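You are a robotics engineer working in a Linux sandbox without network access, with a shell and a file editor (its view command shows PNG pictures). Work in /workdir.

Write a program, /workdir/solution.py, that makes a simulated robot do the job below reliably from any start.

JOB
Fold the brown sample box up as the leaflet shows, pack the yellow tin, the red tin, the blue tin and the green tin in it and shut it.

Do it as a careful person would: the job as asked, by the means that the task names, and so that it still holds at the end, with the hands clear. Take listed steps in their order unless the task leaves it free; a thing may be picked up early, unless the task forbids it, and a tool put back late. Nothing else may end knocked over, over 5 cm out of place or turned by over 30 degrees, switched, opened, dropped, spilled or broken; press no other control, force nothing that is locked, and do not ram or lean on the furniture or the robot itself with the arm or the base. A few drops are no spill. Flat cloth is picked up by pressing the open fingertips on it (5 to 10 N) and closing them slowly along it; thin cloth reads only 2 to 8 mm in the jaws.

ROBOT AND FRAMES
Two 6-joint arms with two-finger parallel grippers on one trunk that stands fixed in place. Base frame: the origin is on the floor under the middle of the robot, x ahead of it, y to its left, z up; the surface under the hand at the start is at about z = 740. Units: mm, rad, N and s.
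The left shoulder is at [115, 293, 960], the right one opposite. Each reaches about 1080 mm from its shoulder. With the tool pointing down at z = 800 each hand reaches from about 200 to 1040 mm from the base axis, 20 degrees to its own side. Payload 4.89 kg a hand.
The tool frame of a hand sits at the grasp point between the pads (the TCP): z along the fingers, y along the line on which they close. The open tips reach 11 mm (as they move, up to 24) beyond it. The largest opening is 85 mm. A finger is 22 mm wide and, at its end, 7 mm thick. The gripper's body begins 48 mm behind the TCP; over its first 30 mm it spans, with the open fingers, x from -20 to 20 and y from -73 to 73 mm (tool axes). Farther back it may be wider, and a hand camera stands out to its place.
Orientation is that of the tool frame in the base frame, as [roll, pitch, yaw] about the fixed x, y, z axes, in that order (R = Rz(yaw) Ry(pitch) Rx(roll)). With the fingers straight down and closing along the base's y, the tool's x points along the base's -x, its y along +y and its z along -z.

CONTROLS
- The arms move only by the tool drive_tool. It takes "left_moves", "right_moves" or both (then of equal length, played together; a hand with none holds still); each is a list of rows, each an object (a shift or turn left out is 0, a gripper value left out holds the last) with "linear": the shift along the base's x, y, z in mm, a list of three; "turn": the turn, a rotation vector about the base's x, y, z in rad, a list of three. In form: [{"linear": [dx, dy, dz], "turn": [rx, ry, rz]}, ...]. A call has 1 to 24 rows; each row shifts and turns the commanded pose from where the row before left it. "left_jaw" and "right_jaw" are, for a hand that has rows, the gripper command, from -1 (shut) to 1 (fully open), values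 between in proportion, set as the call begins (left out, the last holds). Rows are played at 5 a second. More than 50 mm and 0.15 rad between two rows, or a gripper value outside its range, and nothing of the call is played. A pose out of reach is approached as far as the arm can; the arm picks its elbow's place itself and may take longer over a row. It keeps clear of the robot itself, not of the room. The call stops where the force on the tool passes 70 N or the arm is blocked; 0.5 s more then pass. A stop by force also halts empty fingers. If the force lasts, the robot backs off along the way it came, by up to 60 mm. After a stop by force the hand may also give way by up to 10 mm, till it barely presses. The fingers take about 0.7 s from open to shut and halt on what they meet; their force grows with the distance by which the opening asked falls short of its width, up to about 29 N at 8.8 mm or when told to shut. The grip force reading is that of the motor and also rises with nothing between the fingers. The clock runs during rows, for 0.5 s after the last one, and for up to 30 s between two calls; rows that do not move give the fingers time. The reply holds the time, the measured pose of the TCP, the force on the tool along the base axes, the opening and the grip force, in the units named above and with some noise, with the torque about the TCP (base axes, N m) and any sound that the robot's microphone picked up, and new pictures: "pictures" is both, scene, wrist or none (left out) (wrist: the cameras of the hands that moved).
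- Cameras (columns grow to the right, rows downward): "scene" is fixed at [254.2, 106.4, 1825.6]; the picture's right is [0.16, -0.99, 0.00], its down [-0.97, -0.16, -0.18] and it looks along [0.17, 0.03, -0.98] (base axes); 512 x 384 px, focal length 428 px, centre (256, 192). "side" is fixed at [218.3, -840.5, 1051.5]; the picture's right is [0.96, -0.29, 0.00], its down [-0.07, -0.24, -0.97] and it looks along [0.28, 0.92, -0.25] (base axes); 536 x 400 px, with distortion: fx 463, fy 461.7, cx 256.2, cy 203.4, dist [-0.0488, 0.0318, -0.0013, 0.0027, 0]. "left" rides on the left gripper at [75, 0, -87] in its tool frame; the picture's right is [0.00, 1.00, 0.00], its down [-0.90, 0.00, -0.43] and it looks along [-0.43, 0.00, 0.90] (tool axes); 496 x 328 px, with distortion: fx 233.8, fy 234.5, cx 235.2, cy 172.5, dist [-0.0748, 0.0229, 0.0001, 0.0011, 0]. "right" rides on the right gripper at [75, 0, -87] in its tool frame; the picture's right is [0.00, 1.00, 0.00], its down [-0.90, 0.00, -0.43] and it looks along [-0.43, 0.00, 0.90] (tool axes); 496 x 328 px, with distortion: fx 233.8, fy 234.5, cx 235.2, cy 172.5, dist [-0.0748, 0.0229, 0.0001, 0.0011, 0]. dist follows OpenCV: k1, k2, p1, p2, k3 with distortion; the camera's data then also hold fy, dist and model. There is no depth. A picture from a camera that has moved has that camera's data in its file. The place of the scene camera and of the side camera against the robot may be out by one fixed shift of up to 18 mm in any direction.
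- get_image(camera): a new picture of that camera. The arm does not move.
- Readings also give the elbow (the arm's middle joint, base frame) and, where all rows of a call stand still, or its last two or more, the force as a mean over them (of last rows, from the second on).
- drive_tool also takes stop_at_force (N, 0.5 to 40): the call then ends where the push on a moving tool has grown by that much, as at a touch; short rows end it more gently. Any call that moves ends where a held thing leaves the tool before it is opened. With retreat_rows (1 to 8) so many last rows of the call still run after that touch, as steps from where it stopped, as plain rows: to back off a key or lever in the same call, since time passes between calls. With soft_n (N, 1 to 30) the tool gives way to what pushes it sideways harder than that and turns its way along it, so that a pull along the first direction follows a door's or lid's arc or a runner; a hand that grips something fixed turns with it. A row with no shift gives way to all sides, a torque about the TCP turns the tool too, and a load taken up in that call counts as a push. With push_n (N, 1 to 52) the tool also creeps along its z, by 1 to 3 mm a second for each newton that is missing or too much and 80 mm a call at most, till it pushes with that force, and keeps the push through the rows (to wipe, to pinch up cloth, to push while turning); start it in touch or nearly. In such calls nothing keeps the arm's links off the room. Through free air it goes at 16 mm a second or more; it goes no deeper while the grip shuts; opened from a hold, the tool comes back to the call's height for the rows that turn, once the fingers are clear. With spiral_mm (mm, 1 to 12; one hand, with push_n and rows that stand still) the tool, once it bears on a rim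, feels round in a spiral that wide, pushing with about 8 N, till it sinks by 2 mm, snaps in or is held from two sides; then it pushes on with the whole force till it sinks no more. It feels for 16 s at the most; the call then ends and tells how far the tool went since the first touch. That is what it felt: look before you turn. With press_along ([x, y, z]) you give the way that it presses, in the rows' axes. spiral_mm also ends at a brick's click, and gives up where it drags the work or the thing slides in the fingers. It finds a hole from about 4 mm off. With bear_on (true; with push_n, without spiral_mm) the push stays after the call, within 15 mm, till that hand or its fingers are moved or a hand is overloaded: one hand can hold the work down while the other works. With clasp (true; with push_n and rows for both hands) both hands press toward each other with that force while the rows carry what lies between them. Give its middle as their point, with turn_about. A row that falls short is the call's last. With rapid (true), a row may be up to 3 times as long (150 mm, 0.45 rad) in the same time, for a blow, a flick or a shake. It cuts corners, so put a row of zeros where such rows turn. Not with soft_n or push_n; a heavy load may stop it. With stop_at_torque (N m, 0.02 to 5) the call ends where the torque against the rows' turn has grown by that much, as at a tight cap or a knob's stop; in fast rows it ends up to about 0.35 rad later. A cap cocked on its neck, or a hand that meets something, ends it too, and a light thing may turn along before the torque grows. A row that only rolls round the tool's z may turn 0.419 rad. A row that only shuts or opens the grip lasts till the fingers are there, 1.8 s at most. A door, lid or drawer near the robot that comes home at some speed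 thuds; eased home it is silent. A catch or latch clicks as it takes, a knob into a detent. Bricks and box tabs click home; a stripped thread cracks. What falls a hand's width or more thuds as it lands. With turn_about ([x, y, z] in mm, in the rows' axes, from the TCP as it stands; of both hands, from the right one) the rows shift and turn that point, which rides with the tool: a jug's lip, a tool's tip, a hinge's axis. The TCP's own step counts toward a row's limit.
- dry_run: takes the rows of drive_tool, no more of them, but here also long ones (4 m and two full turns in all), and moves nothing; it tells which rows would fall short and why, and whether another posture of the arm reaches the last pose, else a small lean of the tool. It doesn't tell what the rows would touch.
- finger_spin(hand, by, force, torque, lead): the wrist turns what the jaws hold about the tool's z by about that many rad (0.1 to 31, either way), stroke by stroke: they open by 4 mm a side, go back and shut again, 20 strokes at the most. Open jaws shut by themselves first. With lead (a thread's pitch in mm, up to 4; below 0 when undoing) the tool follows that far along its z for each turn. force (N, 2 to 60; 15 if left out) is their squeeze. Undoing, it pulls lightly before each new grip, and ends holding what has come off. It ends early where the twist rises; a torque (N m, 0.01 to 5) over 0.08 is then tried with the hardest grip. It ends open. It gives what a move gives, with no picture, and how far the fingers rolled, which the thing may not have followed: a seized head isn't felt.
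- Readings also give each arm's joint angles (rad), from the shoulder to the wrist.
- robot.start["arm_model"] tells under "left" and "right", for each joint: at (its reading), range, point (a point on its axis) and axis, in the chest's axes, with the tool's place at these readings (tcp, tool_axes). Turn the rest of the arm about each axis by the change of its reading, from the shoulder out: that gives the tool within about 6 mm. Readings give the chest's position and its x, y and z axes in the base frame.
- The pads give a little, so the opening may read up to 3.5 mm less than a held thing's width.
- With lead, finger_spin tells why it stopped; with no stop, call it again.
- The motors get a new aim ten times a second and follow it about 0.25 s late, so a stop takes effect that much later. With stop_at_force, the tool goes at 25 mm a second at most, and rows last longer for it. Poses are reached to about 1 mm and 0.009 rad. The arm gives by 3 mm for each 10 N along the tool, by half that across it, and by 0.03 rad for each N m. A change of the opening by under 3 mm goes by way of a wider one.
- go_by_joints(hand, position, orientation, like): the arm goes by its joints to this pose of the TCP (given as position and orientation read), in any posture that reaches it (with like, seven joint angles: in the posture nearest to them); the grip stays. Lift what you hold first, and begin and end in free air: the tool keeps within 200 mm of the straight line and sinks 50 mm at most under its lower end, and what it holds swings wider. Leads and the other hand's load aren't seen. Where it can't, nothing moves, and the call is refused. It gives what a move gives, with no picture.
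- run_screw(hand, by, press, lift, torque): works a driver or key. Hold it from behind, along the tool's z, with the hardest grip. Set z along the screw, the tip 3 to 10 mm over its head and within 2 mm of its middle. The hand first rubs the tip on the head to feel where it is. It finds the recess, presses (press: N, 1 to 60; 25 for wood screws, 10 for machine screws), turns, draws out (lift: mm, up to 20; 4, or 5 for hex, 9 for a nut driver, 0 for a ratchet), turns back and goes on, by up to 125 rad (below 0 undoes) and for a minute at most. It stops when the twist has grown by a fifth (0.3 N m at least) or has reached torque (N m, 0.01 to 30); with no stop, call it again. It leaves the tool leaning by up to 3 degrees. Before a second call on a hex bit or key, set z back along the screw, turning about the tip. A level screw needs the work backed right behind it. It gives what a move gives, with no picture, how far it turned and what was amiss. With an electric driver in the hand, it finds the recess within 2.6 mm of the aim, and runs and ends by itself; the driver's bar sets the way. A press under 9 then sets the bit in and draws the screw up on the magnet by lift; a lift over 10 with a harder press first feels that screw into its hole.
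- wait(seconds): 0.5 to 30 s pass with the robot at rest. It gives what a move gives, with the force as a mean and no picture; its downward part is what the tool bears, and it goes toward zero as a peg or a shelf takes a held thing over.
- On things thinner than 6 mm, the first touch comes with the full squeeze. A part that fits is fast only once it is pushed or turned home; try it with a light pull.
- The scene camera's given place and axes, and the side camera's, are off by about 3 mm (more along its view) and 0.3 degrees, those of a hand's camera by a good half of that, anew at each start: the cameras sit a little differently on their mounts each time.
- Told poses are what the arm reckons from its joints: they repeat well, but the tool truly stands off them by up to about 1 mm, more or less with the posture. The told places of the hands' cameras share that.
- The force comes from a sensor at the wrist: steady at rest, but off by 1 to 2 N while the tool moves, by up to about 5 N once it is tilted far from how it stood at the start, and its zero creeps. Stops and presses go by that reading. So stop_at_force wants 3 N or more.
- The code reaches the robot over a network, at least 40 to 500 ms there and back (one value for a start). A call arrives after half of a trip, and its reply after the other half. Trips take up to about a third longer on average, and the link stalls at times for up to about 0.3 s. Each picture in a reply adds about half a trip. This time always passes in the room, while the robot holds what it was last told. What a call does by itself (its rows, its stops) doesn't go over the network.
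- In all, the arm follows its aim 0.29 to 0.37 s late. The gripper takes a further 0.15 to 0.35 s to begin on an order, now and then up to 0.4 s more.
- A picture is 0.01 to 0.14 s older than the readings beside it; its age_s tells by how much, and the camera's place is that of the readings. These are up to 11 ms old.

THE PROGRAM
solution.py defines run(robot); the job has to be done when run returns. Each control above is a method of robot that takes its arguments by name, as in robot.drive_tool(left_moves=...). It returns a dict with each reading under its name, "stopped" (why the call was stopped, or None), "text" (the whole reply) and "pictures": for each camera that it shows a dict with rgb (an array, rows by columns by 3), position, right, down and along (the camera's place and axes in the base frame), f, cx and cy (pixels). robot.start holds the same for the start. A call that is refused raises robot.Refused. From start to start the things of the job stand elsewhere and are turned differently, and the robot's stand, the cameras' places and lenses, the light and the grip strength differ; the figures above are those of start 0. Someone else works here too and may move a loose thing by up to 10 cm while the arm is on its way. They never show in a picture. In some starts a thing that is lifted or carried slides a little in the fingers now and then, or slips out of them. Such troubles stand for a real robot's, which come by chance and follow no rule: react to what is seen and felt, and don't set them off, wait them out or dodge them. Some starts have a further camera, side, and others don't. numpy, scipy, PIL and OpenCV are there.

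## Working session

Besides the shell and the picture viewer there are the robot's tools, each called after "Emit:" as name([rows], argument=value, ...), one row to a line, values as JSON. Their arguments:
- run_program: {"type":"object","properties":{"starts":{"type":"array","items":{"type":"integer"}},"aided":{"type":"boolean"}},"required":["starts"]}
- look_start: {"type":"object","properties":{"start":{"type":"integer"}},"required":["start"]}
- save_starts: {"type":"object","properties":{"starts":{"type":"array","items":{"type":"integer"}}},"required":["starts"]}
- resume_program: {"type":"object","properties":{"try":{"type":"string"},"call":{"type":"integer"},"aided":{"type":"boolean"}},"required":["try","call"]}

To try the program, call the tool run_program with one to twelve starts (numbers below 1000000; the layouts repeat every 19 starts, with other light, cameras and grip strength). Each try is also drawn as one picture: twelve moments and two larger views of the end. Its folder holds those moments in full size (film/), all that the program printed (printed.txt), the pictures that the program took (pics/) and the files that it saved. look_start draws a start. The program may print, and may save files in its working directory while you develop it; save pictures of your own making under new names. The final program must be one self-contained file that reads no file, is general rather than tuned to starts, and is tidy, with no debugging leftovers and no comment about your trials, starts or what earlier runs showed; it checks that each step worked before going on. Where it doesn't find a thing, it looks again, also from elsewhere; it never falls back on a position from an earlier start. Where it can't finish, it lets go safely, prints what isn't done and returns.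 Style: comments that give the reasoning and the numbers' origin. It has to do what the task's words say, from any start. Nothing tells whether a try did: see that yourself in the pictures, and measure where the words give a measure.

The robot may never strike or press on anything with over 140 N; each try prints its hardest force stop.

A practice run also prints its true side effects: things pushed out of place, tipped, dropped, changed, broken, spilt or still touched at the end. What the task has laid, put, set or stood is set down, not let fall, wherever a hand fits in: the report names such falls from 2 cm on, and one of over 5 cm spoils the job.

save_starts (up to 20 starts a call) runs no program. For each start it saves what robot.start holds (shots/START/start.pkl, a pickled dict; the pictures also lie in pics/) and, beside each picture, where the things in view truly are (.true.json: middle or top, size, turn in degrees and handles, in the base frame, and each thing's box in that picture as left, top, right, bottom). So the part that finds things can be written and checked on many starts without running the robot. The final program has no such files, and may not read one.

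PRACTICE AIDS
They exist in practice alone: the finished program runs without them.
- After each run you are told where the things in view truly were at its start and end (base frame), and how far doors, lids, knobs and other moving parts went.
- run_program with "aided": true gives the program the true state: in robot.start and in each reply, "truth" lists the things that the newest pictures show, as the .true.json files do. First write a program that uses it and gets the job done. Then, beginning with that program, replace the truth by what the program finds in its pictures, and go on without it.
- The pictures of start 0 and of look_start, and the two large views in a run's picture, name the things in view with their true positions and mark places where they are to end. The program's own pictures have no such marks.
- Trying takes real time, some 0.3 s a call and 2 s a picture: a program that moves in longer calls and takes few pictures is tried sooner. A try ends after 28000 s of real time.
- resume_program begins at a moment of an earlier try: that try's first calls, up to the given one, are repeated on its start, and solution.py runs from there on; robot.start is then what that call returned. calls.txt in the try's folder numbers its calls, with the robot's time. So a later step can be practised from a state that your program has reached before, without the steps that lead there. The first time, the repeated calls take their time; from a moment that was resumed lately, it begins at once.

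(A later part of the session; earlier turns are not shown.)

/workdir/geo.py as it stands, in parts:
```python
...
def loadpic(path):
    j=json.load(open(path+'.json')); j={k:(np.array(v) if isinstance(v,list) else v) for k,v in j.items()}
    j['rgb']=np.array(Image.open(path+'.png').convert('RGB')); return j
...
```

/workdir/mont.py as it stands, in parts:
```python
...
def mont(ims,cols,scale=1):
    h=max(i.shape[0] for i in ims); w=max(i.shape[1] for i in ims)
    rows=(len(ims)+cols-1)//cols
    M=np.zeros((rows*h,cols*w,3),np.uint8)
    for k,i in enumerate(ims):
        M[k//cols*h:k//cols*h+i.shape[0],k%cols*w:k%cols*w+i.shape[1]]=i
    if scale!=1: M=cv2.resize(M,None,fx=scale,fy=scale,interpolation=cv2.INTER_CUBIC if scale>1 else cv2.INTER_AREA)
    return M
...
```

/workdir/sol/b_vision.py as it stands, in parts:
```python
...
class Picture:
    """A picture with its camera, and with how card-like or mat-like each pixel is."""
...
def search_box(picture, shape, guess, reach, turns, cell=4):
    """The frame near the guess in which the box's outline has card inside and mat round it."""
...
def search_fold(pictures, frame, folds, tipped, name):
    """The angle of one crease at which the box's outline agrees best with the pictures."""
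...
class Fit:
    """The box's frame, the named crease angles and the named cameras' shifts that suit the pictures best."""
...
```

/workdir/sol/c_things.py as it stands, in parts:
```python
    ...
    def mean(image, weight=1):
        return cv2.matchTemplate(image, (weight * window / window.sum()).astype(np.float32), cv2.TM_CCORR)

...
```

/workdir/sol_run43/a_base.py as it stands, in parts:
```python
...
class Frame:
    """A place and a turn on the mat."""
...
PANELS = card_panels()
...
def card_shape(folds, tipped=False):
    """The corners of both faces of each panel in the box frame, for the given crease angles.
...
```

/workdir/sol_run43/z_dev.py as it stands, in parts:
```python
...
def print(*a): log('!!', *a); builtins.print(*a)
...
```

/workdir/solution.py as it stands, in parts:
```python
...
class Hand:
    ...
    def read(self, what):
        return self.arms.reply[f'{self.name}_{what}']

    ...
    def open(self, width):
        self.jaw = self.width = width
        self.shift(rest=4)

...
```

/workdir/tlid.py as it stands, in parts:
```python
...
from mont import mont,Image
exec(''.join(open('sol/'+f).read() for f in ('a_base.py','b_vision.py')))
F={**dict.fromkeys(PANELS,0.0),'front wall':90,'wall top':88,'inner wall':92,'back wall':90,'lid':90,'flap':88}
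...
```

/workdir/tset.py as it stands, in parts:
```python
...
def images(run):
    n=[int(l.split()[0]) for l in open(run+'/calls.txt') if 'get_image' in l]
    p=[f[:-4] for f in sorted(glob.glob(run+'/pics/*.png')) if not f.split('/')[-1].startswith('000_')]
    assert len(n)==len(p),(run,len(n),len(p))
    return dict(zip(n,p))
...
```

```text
truly, at the end (base frame, mm): brown sample box middle [484.0, -137.0, 741.0], turned -174.0 degrees; yellow tin middle [519.0, -161.0, 753.0], turned -142.0 degrees; brown sample box inside top [484.0, -139.0, 743.0], turned -174.0 degrees; red tin middle [454.0, -168.0, 753.0], turned -135.0 degrees; blue tin middle [514.0, -111.0, 753.0], turned -126.0 degrees; green tin middle [449.0, -116.0, 753.0], turned -117.0 degrees; sample tray middle [493.0, 165.0, 744.0], turned -78.0 degrees; brown sample box wall top middle [477.0, -71.0, 790.0], turned to 88.2 degrees (shut 90.0, open 0.0); brown sample box back wall middle [491.0, -207.0, 766.0], turned to 87.3 degrees (shut 90.0, open 0.0); brown sample box right back ear middle [431.0, -209.0, 766.0], turned to 89.4 degrees (shut 90.0, open 0.0); brown sample box front wall middle [477.0, -68.0, 766.0], turned to 89.4 degrees (shut 90.0, open 0.0); brown sample box left front ear middle [534.0, -66.0, 765.0], turned to 89.6 degrees (shut 90.0, open 0.0); brown sample box inner wall middle [478.0, -75.0, 766.0], turned to 90.9 degrees (shut 90.0, open 0.0); brown sample box lid flap middle [478.0, -80.0, 772.0], turned to 87.9 degrees (shut 90.0, open 0.0); brown sample box right front ear middle [420.0, -77.0, 766.0], turned to 89.6 degrees (shut 90.0, open 0.0); brown sample box left back ear middle [549.0, -197.0, 765.0], turned to 89.4 degrees (shut 90.0, open 0.0)
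truly, parts that move: brown sample box left side turns from 90 (shut) to 0 (open) degrees: 0 at the start, 0 to 140.2 on the way, 90.3 at the end; brown sample box left back ear turns from 90 (shut) to 0 (open) degrees: 0 at the start, -11.8 to 157.7 on the way, 89.4 at the end; brown sample box left front ear turns from 90 (shut) to 0 (open) degrees: -0 at the start, -11.8 to 160.8 on the way, 89.6 at the end; brown sample box back wall turns from 90 (shut) to 0 (open) degrees: -0 at the start, -0.8 to 90.7 on the way, 87.3 at the end; brown sample box front wall turns from 90 (shut) to 0 (open) degrees: -0 at the start, -0.1 to 90.5 on the way, 89.4 at the end; brown sample box wall top turns from 90 (shut) to 0 (open) degrees: -0 at the start, -0 to 98.3 on the way, 88.2 at the end; brown sample box left lid wing turns from 90 (shut) to 0 (open) degrees: 0 at the start, 0 to 172 on the way, 97.3 at the end; brown sample box inner wall turns from 90 (shut) to 0 (open) degrees: 0 at the start, 0 to 108.5 on the way, 90.9 at the end
The box is folded, packed and shut.

start 218: the program ran to its end; ended at 848 s after 379 calls; force stops 0; side effects: none; picture: runs/045_start218/film.png
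truly, at the start (base frame, mm): brown sample box middle [501.0, -57.0, 741.0], turned -173.0 degrees; yellow tin middle [304.0, 228.0, 754.0], turned -103.0 degrees; brown sample box inside top [501.0, -58.0, 743.0], turned -173.0 degrees; red tin middle [371.0, 252.0, 754.0], turned -89.0 degrees; blue tin middle [441.0, 245.0, 754.0], turned -75.0 degrees; green tin middle [507.0, 270.0, 754.0], turned -61.0 degrees; brown sample box left back ear middle [622.0, -135.0, 741.0], turned to 0.0 degrees (shut 90.0, open 0.0); sample box leaflet middle [807.0, -70.0, 873.0], turned -74.0 degrees; brown sample box left side middle [611.0, -43.0, 741.0], turned to 0.0 degrees (shut 90.0, open 0.0); brown sample box left lid wing middle [622.0, -227.0, 741.0], turned to 0.0 degrees (shut 90.0, open 0.0); brown sample box back wall middle [512.0, -149.0, 741.0], turned to -0.0 degrees (shut 90.0, open 0.0); brown sample box lid middle [523.0, -237.0, 741.0], turned to 0.0 degrees (shut 90.0, open 0.0); brown sample box left front ear middle [599.0, 51.0, 741.0], turned to -0.0 degrees (shut 90.0, open 0.0); brown sample box front wall middle [490.0, 36.0, 741.0], turned to -0.0 degrees (shut 90.0, open 0.0); brown sample box lid flap middle [533.0, -319.0, 741.0], turned to 0.0 degrees (shut 90.0, open 0.0); brown sample box right back ear middle [402.0, -162.0, 741.0], turned to 0.0 degrees (shut 90.0, open 0.0)
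truly, at the end (base frame, mm): brown sample box middle [476.0, -73.0, 741.0], turned -173.0 degrees; yellow tin middle [511.0, -100.0, 753.0], turned -148.0 degrees; brown sample box inside top [477.0, -75.0, 743.0], turned -173.0 degrees; red tin middle [447.0, -104.0, 753.0], turned -144.0 degrees; blue tin middle [504.0, -47.0, 753.0], turned -133.0 degrees; green tin middle [441.0, -55.0, 753.0], turned -125.0 degrees; sample tray middle [406.0, 249.0, 744.0], turned -83.0 degrees; brown sample box wall top middle [469.0, -8.0, 789.0], turned to 91.0 degrees (shut 90.0, open 0.0); brown sample box back wall middle [484.0, -143.0, 766.0], turned to 87.3 degrees (shut 90.0, open 0.0); brown sample box right back ear middle [425.0, -146.0, 766.0], turned to 89.4 degrees (shut 90.0, open 0.0); brown sample box front wall middle [468.0, -4.0, 766.0], turned to 89.4 degrees (shut 90.0, open 0.0); brown sample box left front ear middle [525.0, -1.0, 765.0], turned to 89.6 degrees (shut 90.0, open 0.0); brown sample box inner wall middle [469.0, -11.0, 766.0], turned to 88.2 degrees (shut 90.0, open 0.0); yellow t-shirt middle [711.0, -430.0, 775.0], its own corners (two of the hem, then the upper outer ends) [[792.0, -434.0, 742.0], [716.0, -453.0, 741.0], [695.0, -331.0, 741.0], [772.0, -503.0, 743.0]], the middle of its top edge [619.0, -377.0, 742.0], 17% lying open; brown sample box lid flap middle [470.0, -16.0, 772.0], turned to 87.6 degrees (shut 90.0, open 0.0); brown sample box right front ear middle [412.0, -14.0, 766.0], turned to 89.6 degrees (shut 90.0, open 0.0)
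truly, parts that move: brown sample box left back ear turns from 90 (shut) to 0 (open) degrees: 0 at the start, -11.6 to 158.9 on the way, 89.4 at the end; brown sample box left side turns from 90 (shut) to 0 (open) degrees: 0 at the start, 0 to 140.1 on the way, 90.4 at the end; brown sample box left lid wing turns from 90 (shut) to 0 (open) degrees: 0 at the start, 0 to 172 on the way, 97.3 at the end; brown sample box back wall turns from 90 (shut) to 0 (open) degrees: -0 at the start, -1.1 to 90.8 on the way, 87.3 at the end; brown sample box lid turns from 90 (shut) to 0 (open) degrees: 0 at the start, -0.9 to 91.9 on the way, 91.9 at the end; brown sample box left front ear turns from 90 (shut) to 0 (open) degrees: -0 at the start, -11.7 to 160.6 on the way, 89.6 at the end; brown sample box front wall turns from 90 (shut) to 0 (open) degrees: -0 at the start, -0.1 to 90.8 on the way, 89.4 at the end; brown sample box lid flap turns from 90 (shut) to 0 (open) degrees: 0 at the start, 0 to 110.5 on the way, 87.6 at the end
The box is folded, packed and shut.

start 219: the program ran to its end; ended at 856 s after 387 calls; force stops 0; side effects: none; picture: runs/045_start219/film.png
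truly, at the start (base frame, mm): brown sample box middle [425.0, -120.0, 741.0], turned -148.0 degrees; yellow tin middle [304.0, 288.0, 754.0], turned -116.0 degrees; brown sample box inside top [426.0, -122.0, 743.0], turned -148.0 degrees; red tin middle [374.0, 297.0, 754.0], turned -102.0 degrees; blue tin middle [442.0, 275.0, 754.0], turned -88.0 degrees; green tin middle [512.0, 284.0, 754.0], turned -73.0 degrees; sample box leaflet middle [775.0, -135.0, 873.0], turned -79.0 degrees; brown sample box left back ear middle [568.0, -141.0, 741.0], turned to 0.0 degrees (shut 90.0, open 0.0); brown sample box left side middle [519.0, -62.0, 741.0], turned to 0.0 degrees (shut 90.0, open 0.0); brown sample box left lid wing middle [607.0, -225.0, 741.0], turned to 0.0 degrees (shut 90.0, open 0.0); brown sample box left front ear middle [469.0, 19.0, 741.0], turned to -0.0 degrees (shut 90.0, open 0.0); brown sample box back wall middle [474.0, -200.0, 741.0], turned to -0.0 degrees (shut 90.0, open 0.0); brown sample box lid middle [520.0, -274.0, 741.0], turned to 0.0 degrees (shut 90.0, open 0.0); sample tray middle [408.0, 286.0, 744.0], turned -95.0 degrees; brown sample box lid flap middle [564.0, -346.0, 741.0], turned to 0.0 degrees (shut 90.0, open 0.0); brown sample box front wall middle [376.0, -41.0, 741.0], turned to -0.0 degrees (shut 90.0, open 0.0)
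truly, at the end (base frame, mm): brown sample box middle [455.0, -115.0, 741.0], turned -175.0 degrees; yellow tin middle [492.0, -139.0, 753.0], turned -172.0 degrees; brown sample box inside top [455.0, -116.0, 743.0], turned -175.0 degrees; red tin middle [427.0, -147.0, 753.0], turned -164.0 degrees; blue tin middle [487.0, -88.0, 753.0], turned -151.0 degrees; green tin middle [422.0, -92.0, 753.0], turned -142.0 degrees; sample tray middle [408.0, 286.0, 744.0], turned -96.0 degrees; brown sample box wall top middle [449.0, -49.0, 790.0], turned to 87.6 degrees (shut 90.0, open 0.0); brown sample box back wall middle [462.0, -185.0, 766.0], turned to 87.3 degrees (shut 90.0, open 0.0); brown sample box front wall middle [448.0, -46.0, 766.0], turned to 89.4 degrees (shut 90.0, open 0.0); brown sample box left front ear middle [505.0, -44.0, 765.0], turned to 89.6 degrees (shut 90.0, open 0.0); brown sample box right back ear middle [402.0, -186.0, 766.0], turned to 89.4 degrees (shut 90.0, open 0.0); brown sample box inner wall middle [449.0, -53.0, 766.0], turned to 91.6 degrees (shut 90.0, open 0.0); brown sample box lid flap middle [449.0, -57.0, 771.0], turned to 87.5 degrees (shut 90.0, open 0.0); yellow t-shirt middle [711.0, -480.0, 775.0], its own corners (two of the hem, then the upper outer ends) [[792.0, -485.0, 742.0], [716.0, -503.0, 741.0], [695.0, -382.0, 741.0], [772.0, -553.0, 743.0]], the middle of its top edge [619.0, -427.0, 742.0], 17% lying open; brown sample box left back ear middle [520.0, -175.0, 765.0], turned to 89.5 degrees (shut 90.0, open 0.0)
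truly, parts that move: brown sample box left back ear turns from 90 (shut) to 0 (open) degrees: 0 at the start, -12.8 to 159.1 on the way, 89.5 at the end; brown sample box left side turns from 90 (shut) to 0 (open) degrees: 0 at the start, 0 to 140.7 on the way, 90.7 at the end; brown sample box left lid wing turns from 90 (shut) to 0 (open) degrees: 0 at the start, 0 to 172 on the way, 97.6 at the end; brown sample box left front ear turns from 90 (shut) to 0 (open) degrees: -0 at the start, -12.8 to 160.6 on the way, 89.6 at the end; brown sample box back wall turns from 90 (shut) to 0 (open) degrees: -0 at the start, -0.9 to 90.6 on the way, 87.3 at the end; brown sample box lid turns from 90 (shut) to 0 (open) degrees: 0 at the start, -1.2 to 92.1 on the way, 92.1 at the end; brown sample box lid flap turns from 90 (shut) to 0 (open) degrees: 0 at the start, 0 to 112.1 on the way, 87.5 at the end; brown sample box front wall turns from 90 (shut) to 0 (open) degrees: -0 at the start, -0.1 to 90.7 on the way, 89.4 at the end
The box is folded, packed and shut.

start 220: the program ran to its end; ended at 898 s after 370 calls; force stops 0; side effects: none; picture: runs/045_start220/film.png
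truly, at the start (base frame, mm): brown sample box middle [557.0, -168.0, 741.0], turned -176.0 degrees; yellow tin middle [402.0, 31.0, 754.0], turned -21.0 degrees; brown sample box inside top [557.0, -170.0, 743.0], turned -176.0 degrees; red tin middle [387.0, 101.0, 754.0], turned -7.0 degrees; blue tin middle [403.0, 169.0, 754.0], turned 7.0 degrees; green tin middle [388.0, 239.0, 754.0], turned 21.0 degrees; brown sample box left back ear middle [673.0, -253.0, 741.0], turned to 0.0 degrees (shut 90.0, open 0.0); brown sample box back wall middle [563.0, -261.0, 741.0], turned to -0.0 degrees (shut 90.0, open 0.0); brown sample box left lid wing middle [669.0, -345.0, 741.0], turned to 0.0 degrees (shut 90.0, open 0.0); brown sample box lid middle [569.0, -349.0, 741.0], turned to 0.0 degrees (shut 90.0, open 0.0); brown sample box left side middle [667.0, -160.0, 741.0], turned to 0.0 degrees (shut 90.0, open 0.0); brown sample box lid flap middle [574.0, -432.0, 741.0], turned to 0.0 degrees (shut 90.0, open 0.0); brown sample box right back ear middle [453.0, -268.0, 741.0], turned to 0.0 degrees (shut 90.0, open 0.0); brown sample box right lid wing middle [469.0, -358.0, 741.0], turned to 0.0 degrees (shut 90.0, open 0.0); sample box leaflet middle [903.0, -197.0, 873.0], turned -89.0 degrees; checked towel middle [826.0, 193.0, 760.0], its own corners [[869.0, 74.0, 741.0], [918.0, 129.0, 741.0], [719.0, 291.0, 743.0], [837.0, 185.0, 785.0]], 22% lying open
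truly, at the end (base frame, mm): brown sample box middle [542.0, -107.0, 741.0], turned -174.0 degrees; yellow tin middle [576.0, -133.0, 753.0], turned -57.0 degrees; brown sample box inside top [542.0, -109.0, 743.0], turned -174.0 degrees; red tin middle [512.0, -140.0, 753.0], turned -46.0 degrees; blue tin middle [570.0, -81.0, 753.0], turned -40.0 degrees; green tin middle [506.0, -87.0, 753.0], turned -35.0 degrees; sample tray middle [395.0, 135.0, 744.0], turned -1.0 degrees; brown sample box right back ear middle [489.0, -179.0, 766.0], turned to 89.4 degrees (shut 90.0, open 0.0); brown sample box wall top middle [535.0, -42.0, 790.0], turned to 86.8 degrees (shut 90.0, open 0.0); brown sample box front wall middle [535.0, -38.0, 766.0], turned to 89.4 degrees (shut 90.0, open 0.0); brown sample box right front ear middle [478.0, -48.0, 766.0], turned to 89.6 degrees (shut 90.0, open 0.0); brown sample box back wall middle [549.0, -177.0, 766.0], turned to 87.3 degrees (shut 90.0, open 0.0); brown sample box inner wall middle [535.0, -45.0, 766.0], turned to 92.4 degrees (shut 90.0, open 0.0); brown sample box lid flap middle [536.0, -50.0, 772.0], turned to 87.7 degrees (shut 90.0, open 0.0); brown sample box left front ear middle [592.0, -36.0, 765.0], turned to 89.6 degrees (shut 90.0, open 0.0); brown sample box left back ear middle [608.0, -167.0, 765.0], turned to 89.4 degrees (shut 90.0, open 0.0)
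truly, parts that move: brown sample box left back ear turns from 90 (shut) to 0 (open) degrees: 0 at the start, -12.3 to 159.1 on the way, 89.4 at the end; brown sample box back wall turns from 90 (shut) to 0 (open) degrees: -0 at the start, -0.6 to 90.6 on the way, 87.3 at the end; brown sample box left lid wing turns from 90 (shut) to 0 (open) degrees: 0 at the start, 0 to 172 on the way, 97.9 at the end; brown sample box lid turns from 90 (shut) to 0 (open) degrees: 0 at the start, -0.3 to 91.8 on the way, 91.8 at the end; brown sample box left side turns from 90 (shut) to 0 (open) degrees: 0 at the start, 0 to 140.5 on the way, 90.3 at the end; brown sample box lid flap turns from 90 (shut) to 0 (open) degrees: 0 at the start, 0 to 112.6 on the way, 87.7 at the end; brown sample box right back ear turns from 90 (shut) to 0 (open) degrees: 0 at the start, -6.5 to 159.2 on the way, 89.4 at the end; brown sample box right lid wing turns from 90 (shut) to 0 (open) degrees: 0 at the start, 0 to 172 on the way, 97.5 at the end
The box is folded, packed and shut.

start 221: the program ran to its end; ended at 967 s after 391 calls; force stops 0; side effects: none; picture: runs/045_start221/film.png
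truly, at the start (base frame, mm): brown sample box middle [352.0, -167.0, 741.0], turned 176.0 degrees; yellow tin middle [333.0, 205.0, 754.0], turned -150.0 degrees; brown sample box inside top [352.0, -169.0, 743.0], turned 176.0 degrees; red tin middle [396.0, 172.0, 754.0], turned -136.0 degrees; blue tin middle [438.0, 116.0, 754.0], turned -122.0 degrees; green tin middle [502.0, 84.0, 754.0], turned -108.0 degrees; sample box leaflet middle [710.0, -230.0, 873.0], turned -90.0 degrees; brown sample box left back ear middle [456.0, -267.0, 741.0], turned to 0.0 degrees (shut 90.0, open 0.0); brown sample box left side middle [462.0, -174.0, 741.0], turned to -0.0 degrees (shut 90.0, open 0.0); brown sample box left lid wing middle [439.0, -357.0, 741.0], turned to 0.0 degrees (shut 90.0, open 0.0); brown sample box left front ear middle [468.0, -80.0, 741.0], turned to -0.0 degrees (shut 90.0, open 0.0); checked towel middle [726.0, 143.0, 760.0], its own corners [[769.0, 24.0, 741.0], [818.0, 79.0, 741.0], [619.0, 241.0, 743.0], [737.0, 135.0, 785.0]], 22% lying open; brown sample box back wall middle [346.0, -260.0, 741.0], turned to -0.0 degrees (shut 90.0, open 0.0); brown sample box lid middle [340.0, -348.0, 741.0], turned to -0.0 degrees (shut 90.0, open 0.0); brown sample box front wall middle [358.0, -74.0, 741.0], turned to -0.0 degrees (shut 90.0, open 0.0); sample tray middle [417.0, 144.0, 744.0], turned -130.0 degrees
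truly, at the end (base frame, mm): brown sample box middle [422.0, -92.0, 741.0], turned -174.0 degrees; yellow tin middle [457.0, -115.0, 753.0], turned 164.0 degrees; brown sample box inside top [422.0, -94.0, 743.0], turned -174.0 degrees; red tin middle [393.0, -122.0, 753.0], turned 176.0 degrees; blue tin middle [451.0, -64.0, 753.0], turned -166.0 degrees; green tin middle [386.0, -72.0, 753.0], turned -155.0 degrees; sample tray middle [417.0, 144.0, 744.0], turned -130.0 degrees; brown sample box back wall middle [429.0, -162.0, 766.0], turned to 87.3 degrees (shut 90.0, open 0.0); brown sample box wall top middle [415.0, -26.0, 790.0], turned to 86.4 degrees (shut 90.0, open 0.0); brown sample box left front ear middle [472.0, -20.0, 765.0], turned to 89.6 degrees (shut 90.0, open 0.0); brown sample box left back ear middle [488.0, -151.0, 765.0], turned to 89.4 degrees (shut 90.0, open 0.0); brown sample box front wall middle [414.0, -23.0, 766.0], turned to 89.4 degrees (shut 90.0, open 0.0); brown sample box right back ear middle [369.0, -164.0, 766.0], turned to 89.4 degrees (shut 90.0, open 0.0); brown sample box inner wall middle [415.0, -30.0, 766.0], turned to 92.8 degrees (shut 90.0, open 0.0); brown sample box lid flap middle [416.0, -34.0, 773.0], turned to 88.2 degrees (shut 90.0, open 0.0); brown sample box right front ear middle [357.0, -32.0, 766.0], turned to 89.6 degrees (shut 90.0, open 0.0)
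truly, parts that move: brown sample box left back ear turns from 90 (shut) to 0 (open) degrees: 0 at the start, -10.1 to 158.4 on the way, 89.4 at the end; brown sample box left side turns from 90 (shut) to 0 (open) degrees: -0 at the start, -0 to 139.4 on the way, 90.1 at the end; brown sample box left lid wing turns from 90 (shut) to 0 (open) degrees: 0 at the start, 0 to 172 on the way, 97.9 at the end; brown sample box left front ear turns from 90 (shut) to 0 (open) degrees: -0 at the start, -10.2 to 161.2 on the way, 89.6 at the end; brown sample box back wall turns from 90 (shut) to 0 (open) degrees: -0 at the start, -0.9 to 90.7 on the way, 87.3 at the end; brown sample box lid turns from 90 (shut) to 0 (open) degrees: -0 at the start, -1 to 91.2 on the way, 91.2 at the end; brown sample box front wall turns from 90 (shut) to 0 (open) degrees: -0 at the start, -0.1 to 90.6 on the way, 89.4 at the end; brown sample box lid flap turns from 90 (shut) to 0 (open) degrees: 0 at the start, 0 to 112.9 on the way, 88.2 at the end
The box is folded, packed and shut.

start 222: the program ran to its end; ended at 861 s after 392 calls; force stops 0; side effects: none; picture: runs/045_start222/film.png
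truly, at the start (base frame, mm): brown sample box middle [496.0, -197.0, 741.0], turned -164.0 degrees; yellow tin middle [410.0, 172.0, 754.0], turned -139.0 degrees; brown sample box inside top [496.0, -199.0, 743.0], turned -164.0 degrees; red tin middle [478.0, 152.0, 754.0], turned -125.0 degrees; blue tin middle [531.0, 105.0, 754.0], turned -111.0 degrees; green tin middle [599.0, 85.0, 754.0], turned -97.0 degrees; brown sample box left lid wing middle [644.0, -345.0, 741.0], turned to 0.0 degrees (shut 90.0, open 0.0); brown sample box left back ear middle [628.0, -254.0, 741.0], turned to 0.0 degrees (shut 90.0, open 0.0); brown sample box lid middle [547.0, -371.0, 741.0], turned to -0.0 degrees (shut 90.0, open 0.0); brown sample box lid flap middle [571.0, -451.0, 741.0], turned to 0.0 degrees (shut 90.0, open 0.0); brown sample box back wall middle [522.0, -286.0, 741.0], turned to -0.0 degrees (shut 90.0, open 0.0); sample box leaflet middle [877.0, -208.0, 873.0], turned -100.0 degrees; brown sample box left side middle [602.0, -166.0, 741.0], turned to 0.0 degrees (shut 90.0, open 0.0); checked towel middle [776.0, 143.0, 760.0], its own corners [[819.0, 24.0, 741.0], [868.0, 79.0, 741.0], [669.0, 241.0, 743.0], [787.0, 135.0, 785.0]], 22% lying open; brown sample box right lid wing middle [452.0, -402.0, 741.0], turned to 0.0 degrees (shut 90.0, open 0.0); yellow t-shirt middle [761.0, -580.0, 775.0], its own corners (two of the hem, then the upper outer ends) [[842.0, -584.0, 742.0], [766.0, -603.0, 741.0], [745.0, -481.0, 741.0], [822.0, -653.0, 743.0]], the middle of its top edge [670.0, -527.0, 742.0], 17% lying open
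truly, at the end (base frame, mm): brown sample box middle [487.0, -133.0, 741.0], turned -175.0 degrees; yellow tin middle [523.0, -157.0, 753.0], turned 171.0 degrees; brown sample box inside top [487.0, -134.0, 743.0], turned -175.0 degrees; red tin middle [458.0, -163.0, 753.0], turned -178.0 degrees; blue tin middle [518.0, -105.0, 753.0], turned -162.0 degrees; green tin middle [453.0, -112.0, 753.0], turned -149.0 degrees; sample tray middle [505.0, 129.0, 744.0], turned -119.0 degrees; brown sample box wall top middle [481.0, -67.0, 790.0], turned to 86.2 degrees (shut 90.0, open 0.0); brown sample box back wall middle [493.0, -203.0, 766.0], turned to 87.3 degrees (shut 90.0, open 0.0); brown sample box right back ear middle [433.0, -204.0, 766.0], turned to 89.4 degrees (shut 90.0, open 0.0); brown sample box front wall middle [481.0, -64.0, 766.0], turned to 89.4 degrees (shut 90.0, open 0.0); brown sample box inner wall middle [481.0, -71.0, 766.0], turned to 92.9 degrees (shut 90.0, open 0.0); brown sample box lid flap middle [482.0, -75.0, 772.0], turned to 87.6 degrees (shut 90.0, open 0.0); brown sample box left front ear middle [538.0, -62.0, 765.0], turned to 89.6 degrees (shut 90.0, open 0.0); brown sample box right front ear middle [424.0, -72.0, 766.0], turned to 89.6 degrees (shut 90.0, open 0.0); brown sample box left back ear middle [552.0, -193.0, 765.0], turned to 89.4 degrees (shut 90.0, open 0.0)
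truly, parts that move: brown sample box left lid wing turns from 90 (shut) to 0 (open) degrees: 0 at the start, 0 to 172 on the way, 97.1 at the end; brown sample box left back ear turns from 90 (shut) to 0 (open) degrees: 0 at the start, -12.4 to 158.7 on the way, 89.4 at the end; brown sample box lid turns from 90 (shut) to 0 (open) degrees: -0 at the start, -0.8 to 91.9 on the way, 91.9 at the end; brown sample box lid flap turns from 90 (shut) to 0 (open) degrees: 0 at the start, 0 to 114.3 on the way, 87.6 at the end; brown sample box back wall turns from 90 (shut) to 0 (open) degrees: -0 at the start, -0.7 to 90.6 on the way, 87.3 at the end; brown sample box left side turns from 90 (shut) to 0 (open) degrees: 0 at the start, 0 to 140.5 on the way, 90.6 at the end; brown sample box right lid wing turns from 90 (shut) to 0 (open) degrees: 0 at the start, 0 to 172 on the way, 97.2 at the end; brown sample box right back ear turns from 90 (shut) to 0 (open) degrees: 0 at the start, -12.7 to 158.9 on the way, 89.4 at the end
The box is folded, packed and shut.

start 223: the program ran to its end; ended at 840 s after 406 calls; force stops 0; side effects: none; picture: runs/045_start223/film.png
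truly, at the start (base frame, mm): brown sample box middle [391.0, -167.0, 741.0], turned 159.0 degrees; yellow tin middle [462.0, 201.0, 754.0], turned 73.0 degrees; brown sample box inside top [391.0, -168.0, 743.0], turned 159.0 degrees; red tin middle [394.0, 182.0, 754.0], turned 87.0 degrees; blue tin middle [324.0, 194.0, 754.0], turned 101.0 degrees; green tin middle [256.0, 175.0, 754.0], turned 115.0 degrees; sample box leaflet middle [703.0, -215.0, 873.0], turned -92.0 degrees; brown sample box left front ear middle [528.0, -117.0, 741.0], turned to -0.0 degrees (shut 90.0, open 0.0); brown sample box left side middle [495.0, -206.0, 741.0], turned to 0.0 degrees (shut 90.0, open 0.0); brown sample box front wall middle [425.0, -79.0, 741.0], turned to -0.0 degrees (shut 90.0, open 0.0); brown sample box wall top middle [434.0, -54.0, 741.0], turned to -0.0 degrees (shut 90.0, open 0.0); brown sample box inner wall middle [444.0, -29.0, 741.0], turned to 0.0 degrees (shut 90.0, open 0.0); brown sample box left back ear middle [462.0, -293.0, 741.0], turned to 0.0 degrees (shut 90.0, open 0.0); checked towel middle [676.0, 143.0, 760.0], its own corners [[719.0, 24.0, 741.0], [768.0, 79.0, 741.0], [569.0, 241.0, 743.0], [687.0, 135.0, 785.0]], 22% lying open; brown sample box back wall middle [358.0, -254.0, 741.0], turned to -0.0 degrees (shut 90.0, open 0.0); brown sample box right front ear middle [322.0, -39.0, 741.0], turned to -0.0 degrees (shut 90.0, open 0.0)
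truly, at the end (base frame, mm): brown sample box middle [408.0, -61.0, 741.0], turned -173.0 degrees; yellow tin middle [443.0, -85.0, 753.0], turned 18.0 degrees; brown sample box inside top [408.0, -62.0, 743.0], turned -173.0 degrees; red tin middle [379.0, -92.0, 753.0], turned 39.0 degrees; blue tin middle [436.0, -32.0, 753.0], turned 58.0 degrees; green tin middle [372.0, -41.0, 753.0], turned 83.0 degrees; sample tray middle [359.0, 188.0, 744.0], turned 93.0 degrees; brown sample box left front ear middle [457.0, 12.0, 766.0], turned to 89.6 degrees (shut 90.0, open 0.0); brown sample box back wall middle [416.0, -130.0, 766.0], turned to 87.3 degrees (shut 90.0, open 0.0); checked towel middle [676.0, 143.0, 760.0], its own corners [[719.0, 24.0, 741.0], [768.0, 79.0, 741.0], [569.0, 241.0, 743.0], [687.0, 135.0, 785.0]], 22% lying open; brown sample box wall top middle [400.0, 5.0, 789.0], turned to 90.8 degrees (shut 90.0, open 0.0); brown sample box left back ear middle [475.0, -119.0, 766.0], turned to 89.4 degrees (shut 90.0, open 0.0); sample box leaflet middle [703.0, -215.0, 873.0], turned -92.0 degrees; brown sample box front wall middle [400.0, 8.0, 766.0], turned to 89.4 degrees (shut 90.0, open 0.0); brown sample box inner wall middle [400.0, 1.0, 766.0], turned to 88.3 degrees (shut 90.0, open 0.0); brown sample box lid flap middle [401.0, -3.0, 772.0], turned to 87.8 degrees (shut 90.0, open 0.0)
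truly, parts that move: brown sample box left front ear turns from 90 (shut) to 0 (open) degrees: -0 at the start, -12.7 to 160.6 on the way, 89.6 at the end; brown sample box left side turns from 90 (shut) to 0 (open) degrees: 0 at the start, 0 to 140.6 on the way, 89.8 at the end; brown sample box front wall turns from 90 (shut) to 0 (open) degrees: -0 at the start, -0.1 to 90.6 on the way, 89.4 at the end; brown sample box wall top turns from 90 (shut) to 0 (open) degrees: -0 at the start, -0 to 98.1 on the way, 90.8 at the end; brown sample box inner wall turns from 90 (shut) to 0 (open) degrees: 0 at the start, 0 to 109.2 on the way, 88.3 at the end; brown sample box left back ear turns from 90 (shut) to 0 (open) degrees: 0 at the start, -12.7 to 158.4 on the way, 89.4 at the end; brown sample box back wall turns from 90 (shut) to 0 (open) degrees: -0 at the start, -0.9 to 90.7 on the way, 87.3 at the end; brown sample box right front ear turns from 90 (shut) to 0 (open) degrees: -0 at the start, -10.8 to 160.5 on the way, 89.6 at the end
The box is folded, packed and shut.
```

```bash
cd /workdir; cp -r sol sol_run45; cp solution.py final_run45.py; cat > tlid2.py <<'E'
import sys
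from tset import *
from geo import loadpic
from mont import mont,Image
exec(''.join(open('sol/'+f).read() for f in ('a_base.py','b_vision.py')))
F={**dict.fromkeys(PANELS,0.0),'front wall':90,'wall top':88,'inner wall':92,'back wall':90,'lid':90,'flap':88}
for s in (1,-1): F.update({('side',s):90,('front ear',s):90,('back ear',s):86,('wing',s):97})
ims=[]
for run in sorted(glob.glob(sys.argv[1])):
    I=images(run); ks=sorted(I); k=ks[-1]
    p=Picture(loadpic(I[k]),'right'); guess=Frame(p.place[0]-17,p.place[1]+170,6)
    fr=search_box(p,card_shape(F),guess,120,np.arange(-9,10,3)); fr=Fit([p],fr,F).frame
    folds=dict(F)
    for c in ('lid','back wall'): folds[c]=search_fold([p],fr,folds,False,c)
    f=Fit([p],fr,folds,False,('lid','back wall'))
    print(run[-3:],'sum %.1f'%(f.folds['lid']+f.folds['back wall']),f.hits,round(f.share,2),end=' | ')
    a=loadpic(I[ks[-2]])['rgb'][110:290,130:350]; b=p.data['rgb'][80:260,110:370]
    i=np.hstack([a,b]).copy(); cv2.putText(i,run[-3:],(2,14),0,.5,(255,0,0),1); ims.append(i)
Image.fromarray(mont(ims,3)).save('v/a.png')
E
python tlid2.py 'runs/045_*'; cat runs/045_start212/printed.txt
```

```text
212 sum 175.0 254 0.96 | 213 sum 174.8 280 0.96 | 214 sum 175.1 299 0.97 | 215 sum 175.5 327 0.99 | 216 sum 178.6 228 1.0 | 217 sum 176.0 317 0.99 | 218 sum 178.0 232 1.0 | 219 sum 176.2 310 1.0 | 220 sum 175.1 275 0.97 | 221 sum 179.0 197 1.0 | 222 sum 175.2 310 0.98 | 223 sum 179.1 228 1.0 | The box is folded, packed and shut.
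```

View /workdir/v/a.png

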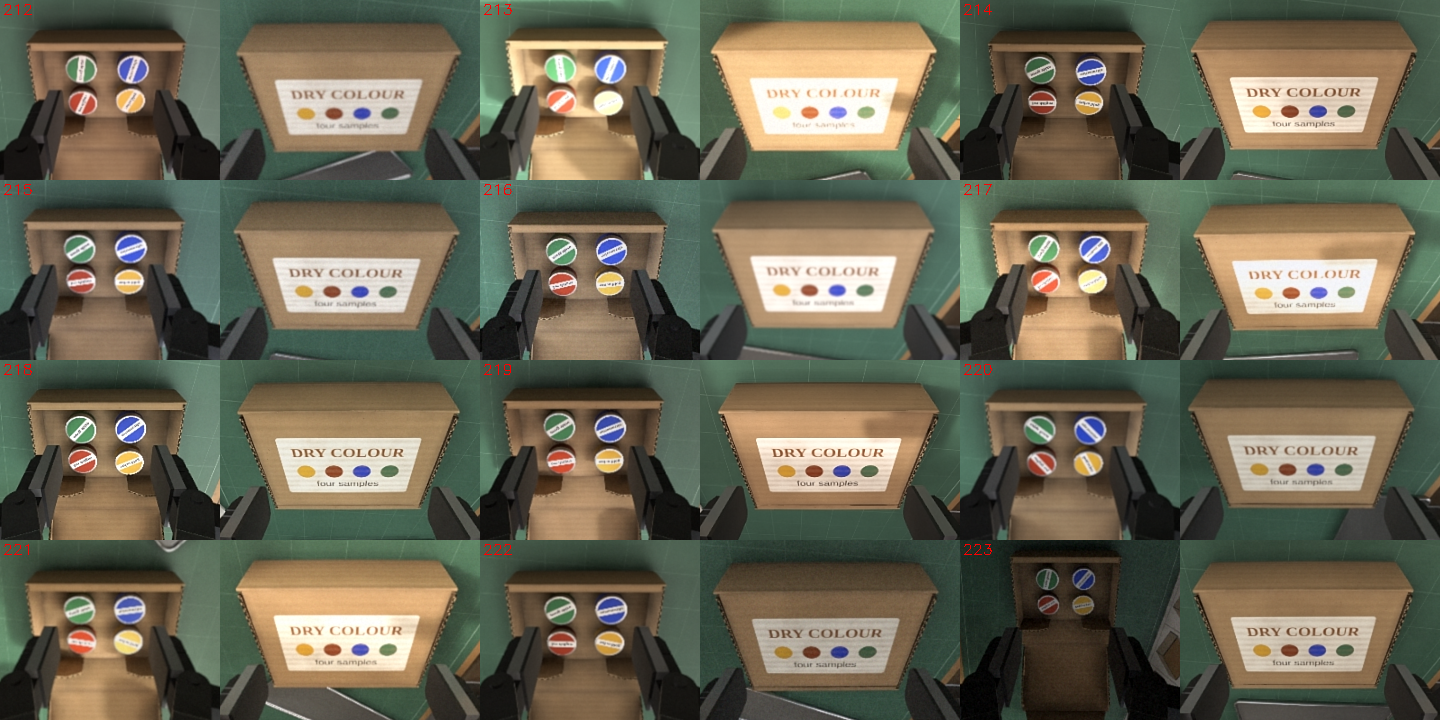

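```bash
cd /workdir; python - <<'E'
from tset import *
from geo import loadpic
from mont import mont,Image,cv2
exec(''.join(open('sol/'+f).read() for f in ('a_base.py','b_vision.py')))
for run in sorted(glob.glob('runs/04[135]_*')):
    o=[]
    for cam in ('left','right','scene'):
        m=[np.asarray(Image.open(f).convert('RGB'))[:170].mean() for f in sorted(glob.glob(run+f'/pics/*_{cam}.png'))]
        o.append('%3.0f/%3.0f'%(min(m),np.median(m)))
    print(run[-9:],*o,end=' | ')
I=images('runs/045_start223'); ks=[k for k in sorted(I) if 'left' in I[k]]; print(); print(ks)
ims=[]
for k in ks[3::6][:7]+ks[-2:]:
    p=Picture(loadpic(I[k]),'left'); i=np.array(p.data['rgb']); j=np.zeros_like(i); j[p.card]=[220,160,90]; j[p.mat]=[0,110,70]
    i=cv2.resize(np.hstack([i,j]),None,fx=.5,fy=.5,interpolation=cv2.INTER_AREA); cv2.putText(i,str(k),(2,14),0,.5,(255,0,0),1); ims.append(i)
Image.fromarray(mont(ims,3)).save('v/a.png')
E
```

```text
1_start11  73/102 109/133 128/130 | 1_start13  52/ 82  75/108 142/142 | 1_start16  79/ 95  77/104 112/124 | 1_start18  73/101  80/108 108/108 | 1_start23  75/ 97  99/126 111/120 | 1_start24  95/121 106/139 134/146 | 1_start25  71/ 93  71/102 122/125 | 1_start28  72/105  81/118 101/108 | 1_start31  69/ 83  78/ 96 114/115 | 1_start40  75/ 91  81/112  78/ 78 | 1_start45  91/116  68/104 140/141 | 1_start52  92/114 105/137 165/167 | _start200  74/121 116/153 158/168 | _start201  69/102  95/132 141/142 | _start202  64/101  85/113 104/117 | _start203  70/110  83/112 119/122 | _start204  67/111 106/128 132/140 | _start205  53/ 86  86/118  93/105 | _start206  71/100 100/129 118/121 | _start207  56/104  89/107 109/110 | _start208  72/104  80/108 124/128 | _start209  72/ 95  83/112 141/144 | _start210  83/122  83/102 111/121 | _start211  69/ 93  86/108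  91/ 97 | _start212  54/ 97  88/121 124/126 | _start213  75/118 115/149 107/110 | _start214  59/ 82  78/105 120/137 | _start215  62/102  86/108 107/113 | _start216  68/114  95/123 126/129 | _start217  75/120 105/135 131/141 | _start218  73/103  94/127 118/138 | _start219  59/ 94  92/136  94/107 | _start220  73/ 96  74/ 97 118/127 | _start221  61/ 95 101/133 105/111 | _start222  58/ 79  69/ 90  90/ 97 | _start223  24/ 41  80/115 103/117 | 
[3, 6, 9, 60, 64, 80, 85, 89, 99, 108, 126, 136, 159, 161, 165, 172, 175, 193, 222, 226, 230, 247, 297, 303, 305, 309, 311, 313, 317, 319, 323, 326, 329, 331, 335, 337, 341, 344, 347, 349, 353, 355, 359, 362, 365, 367, 371, 373, 377, 380, 383, 385]
```

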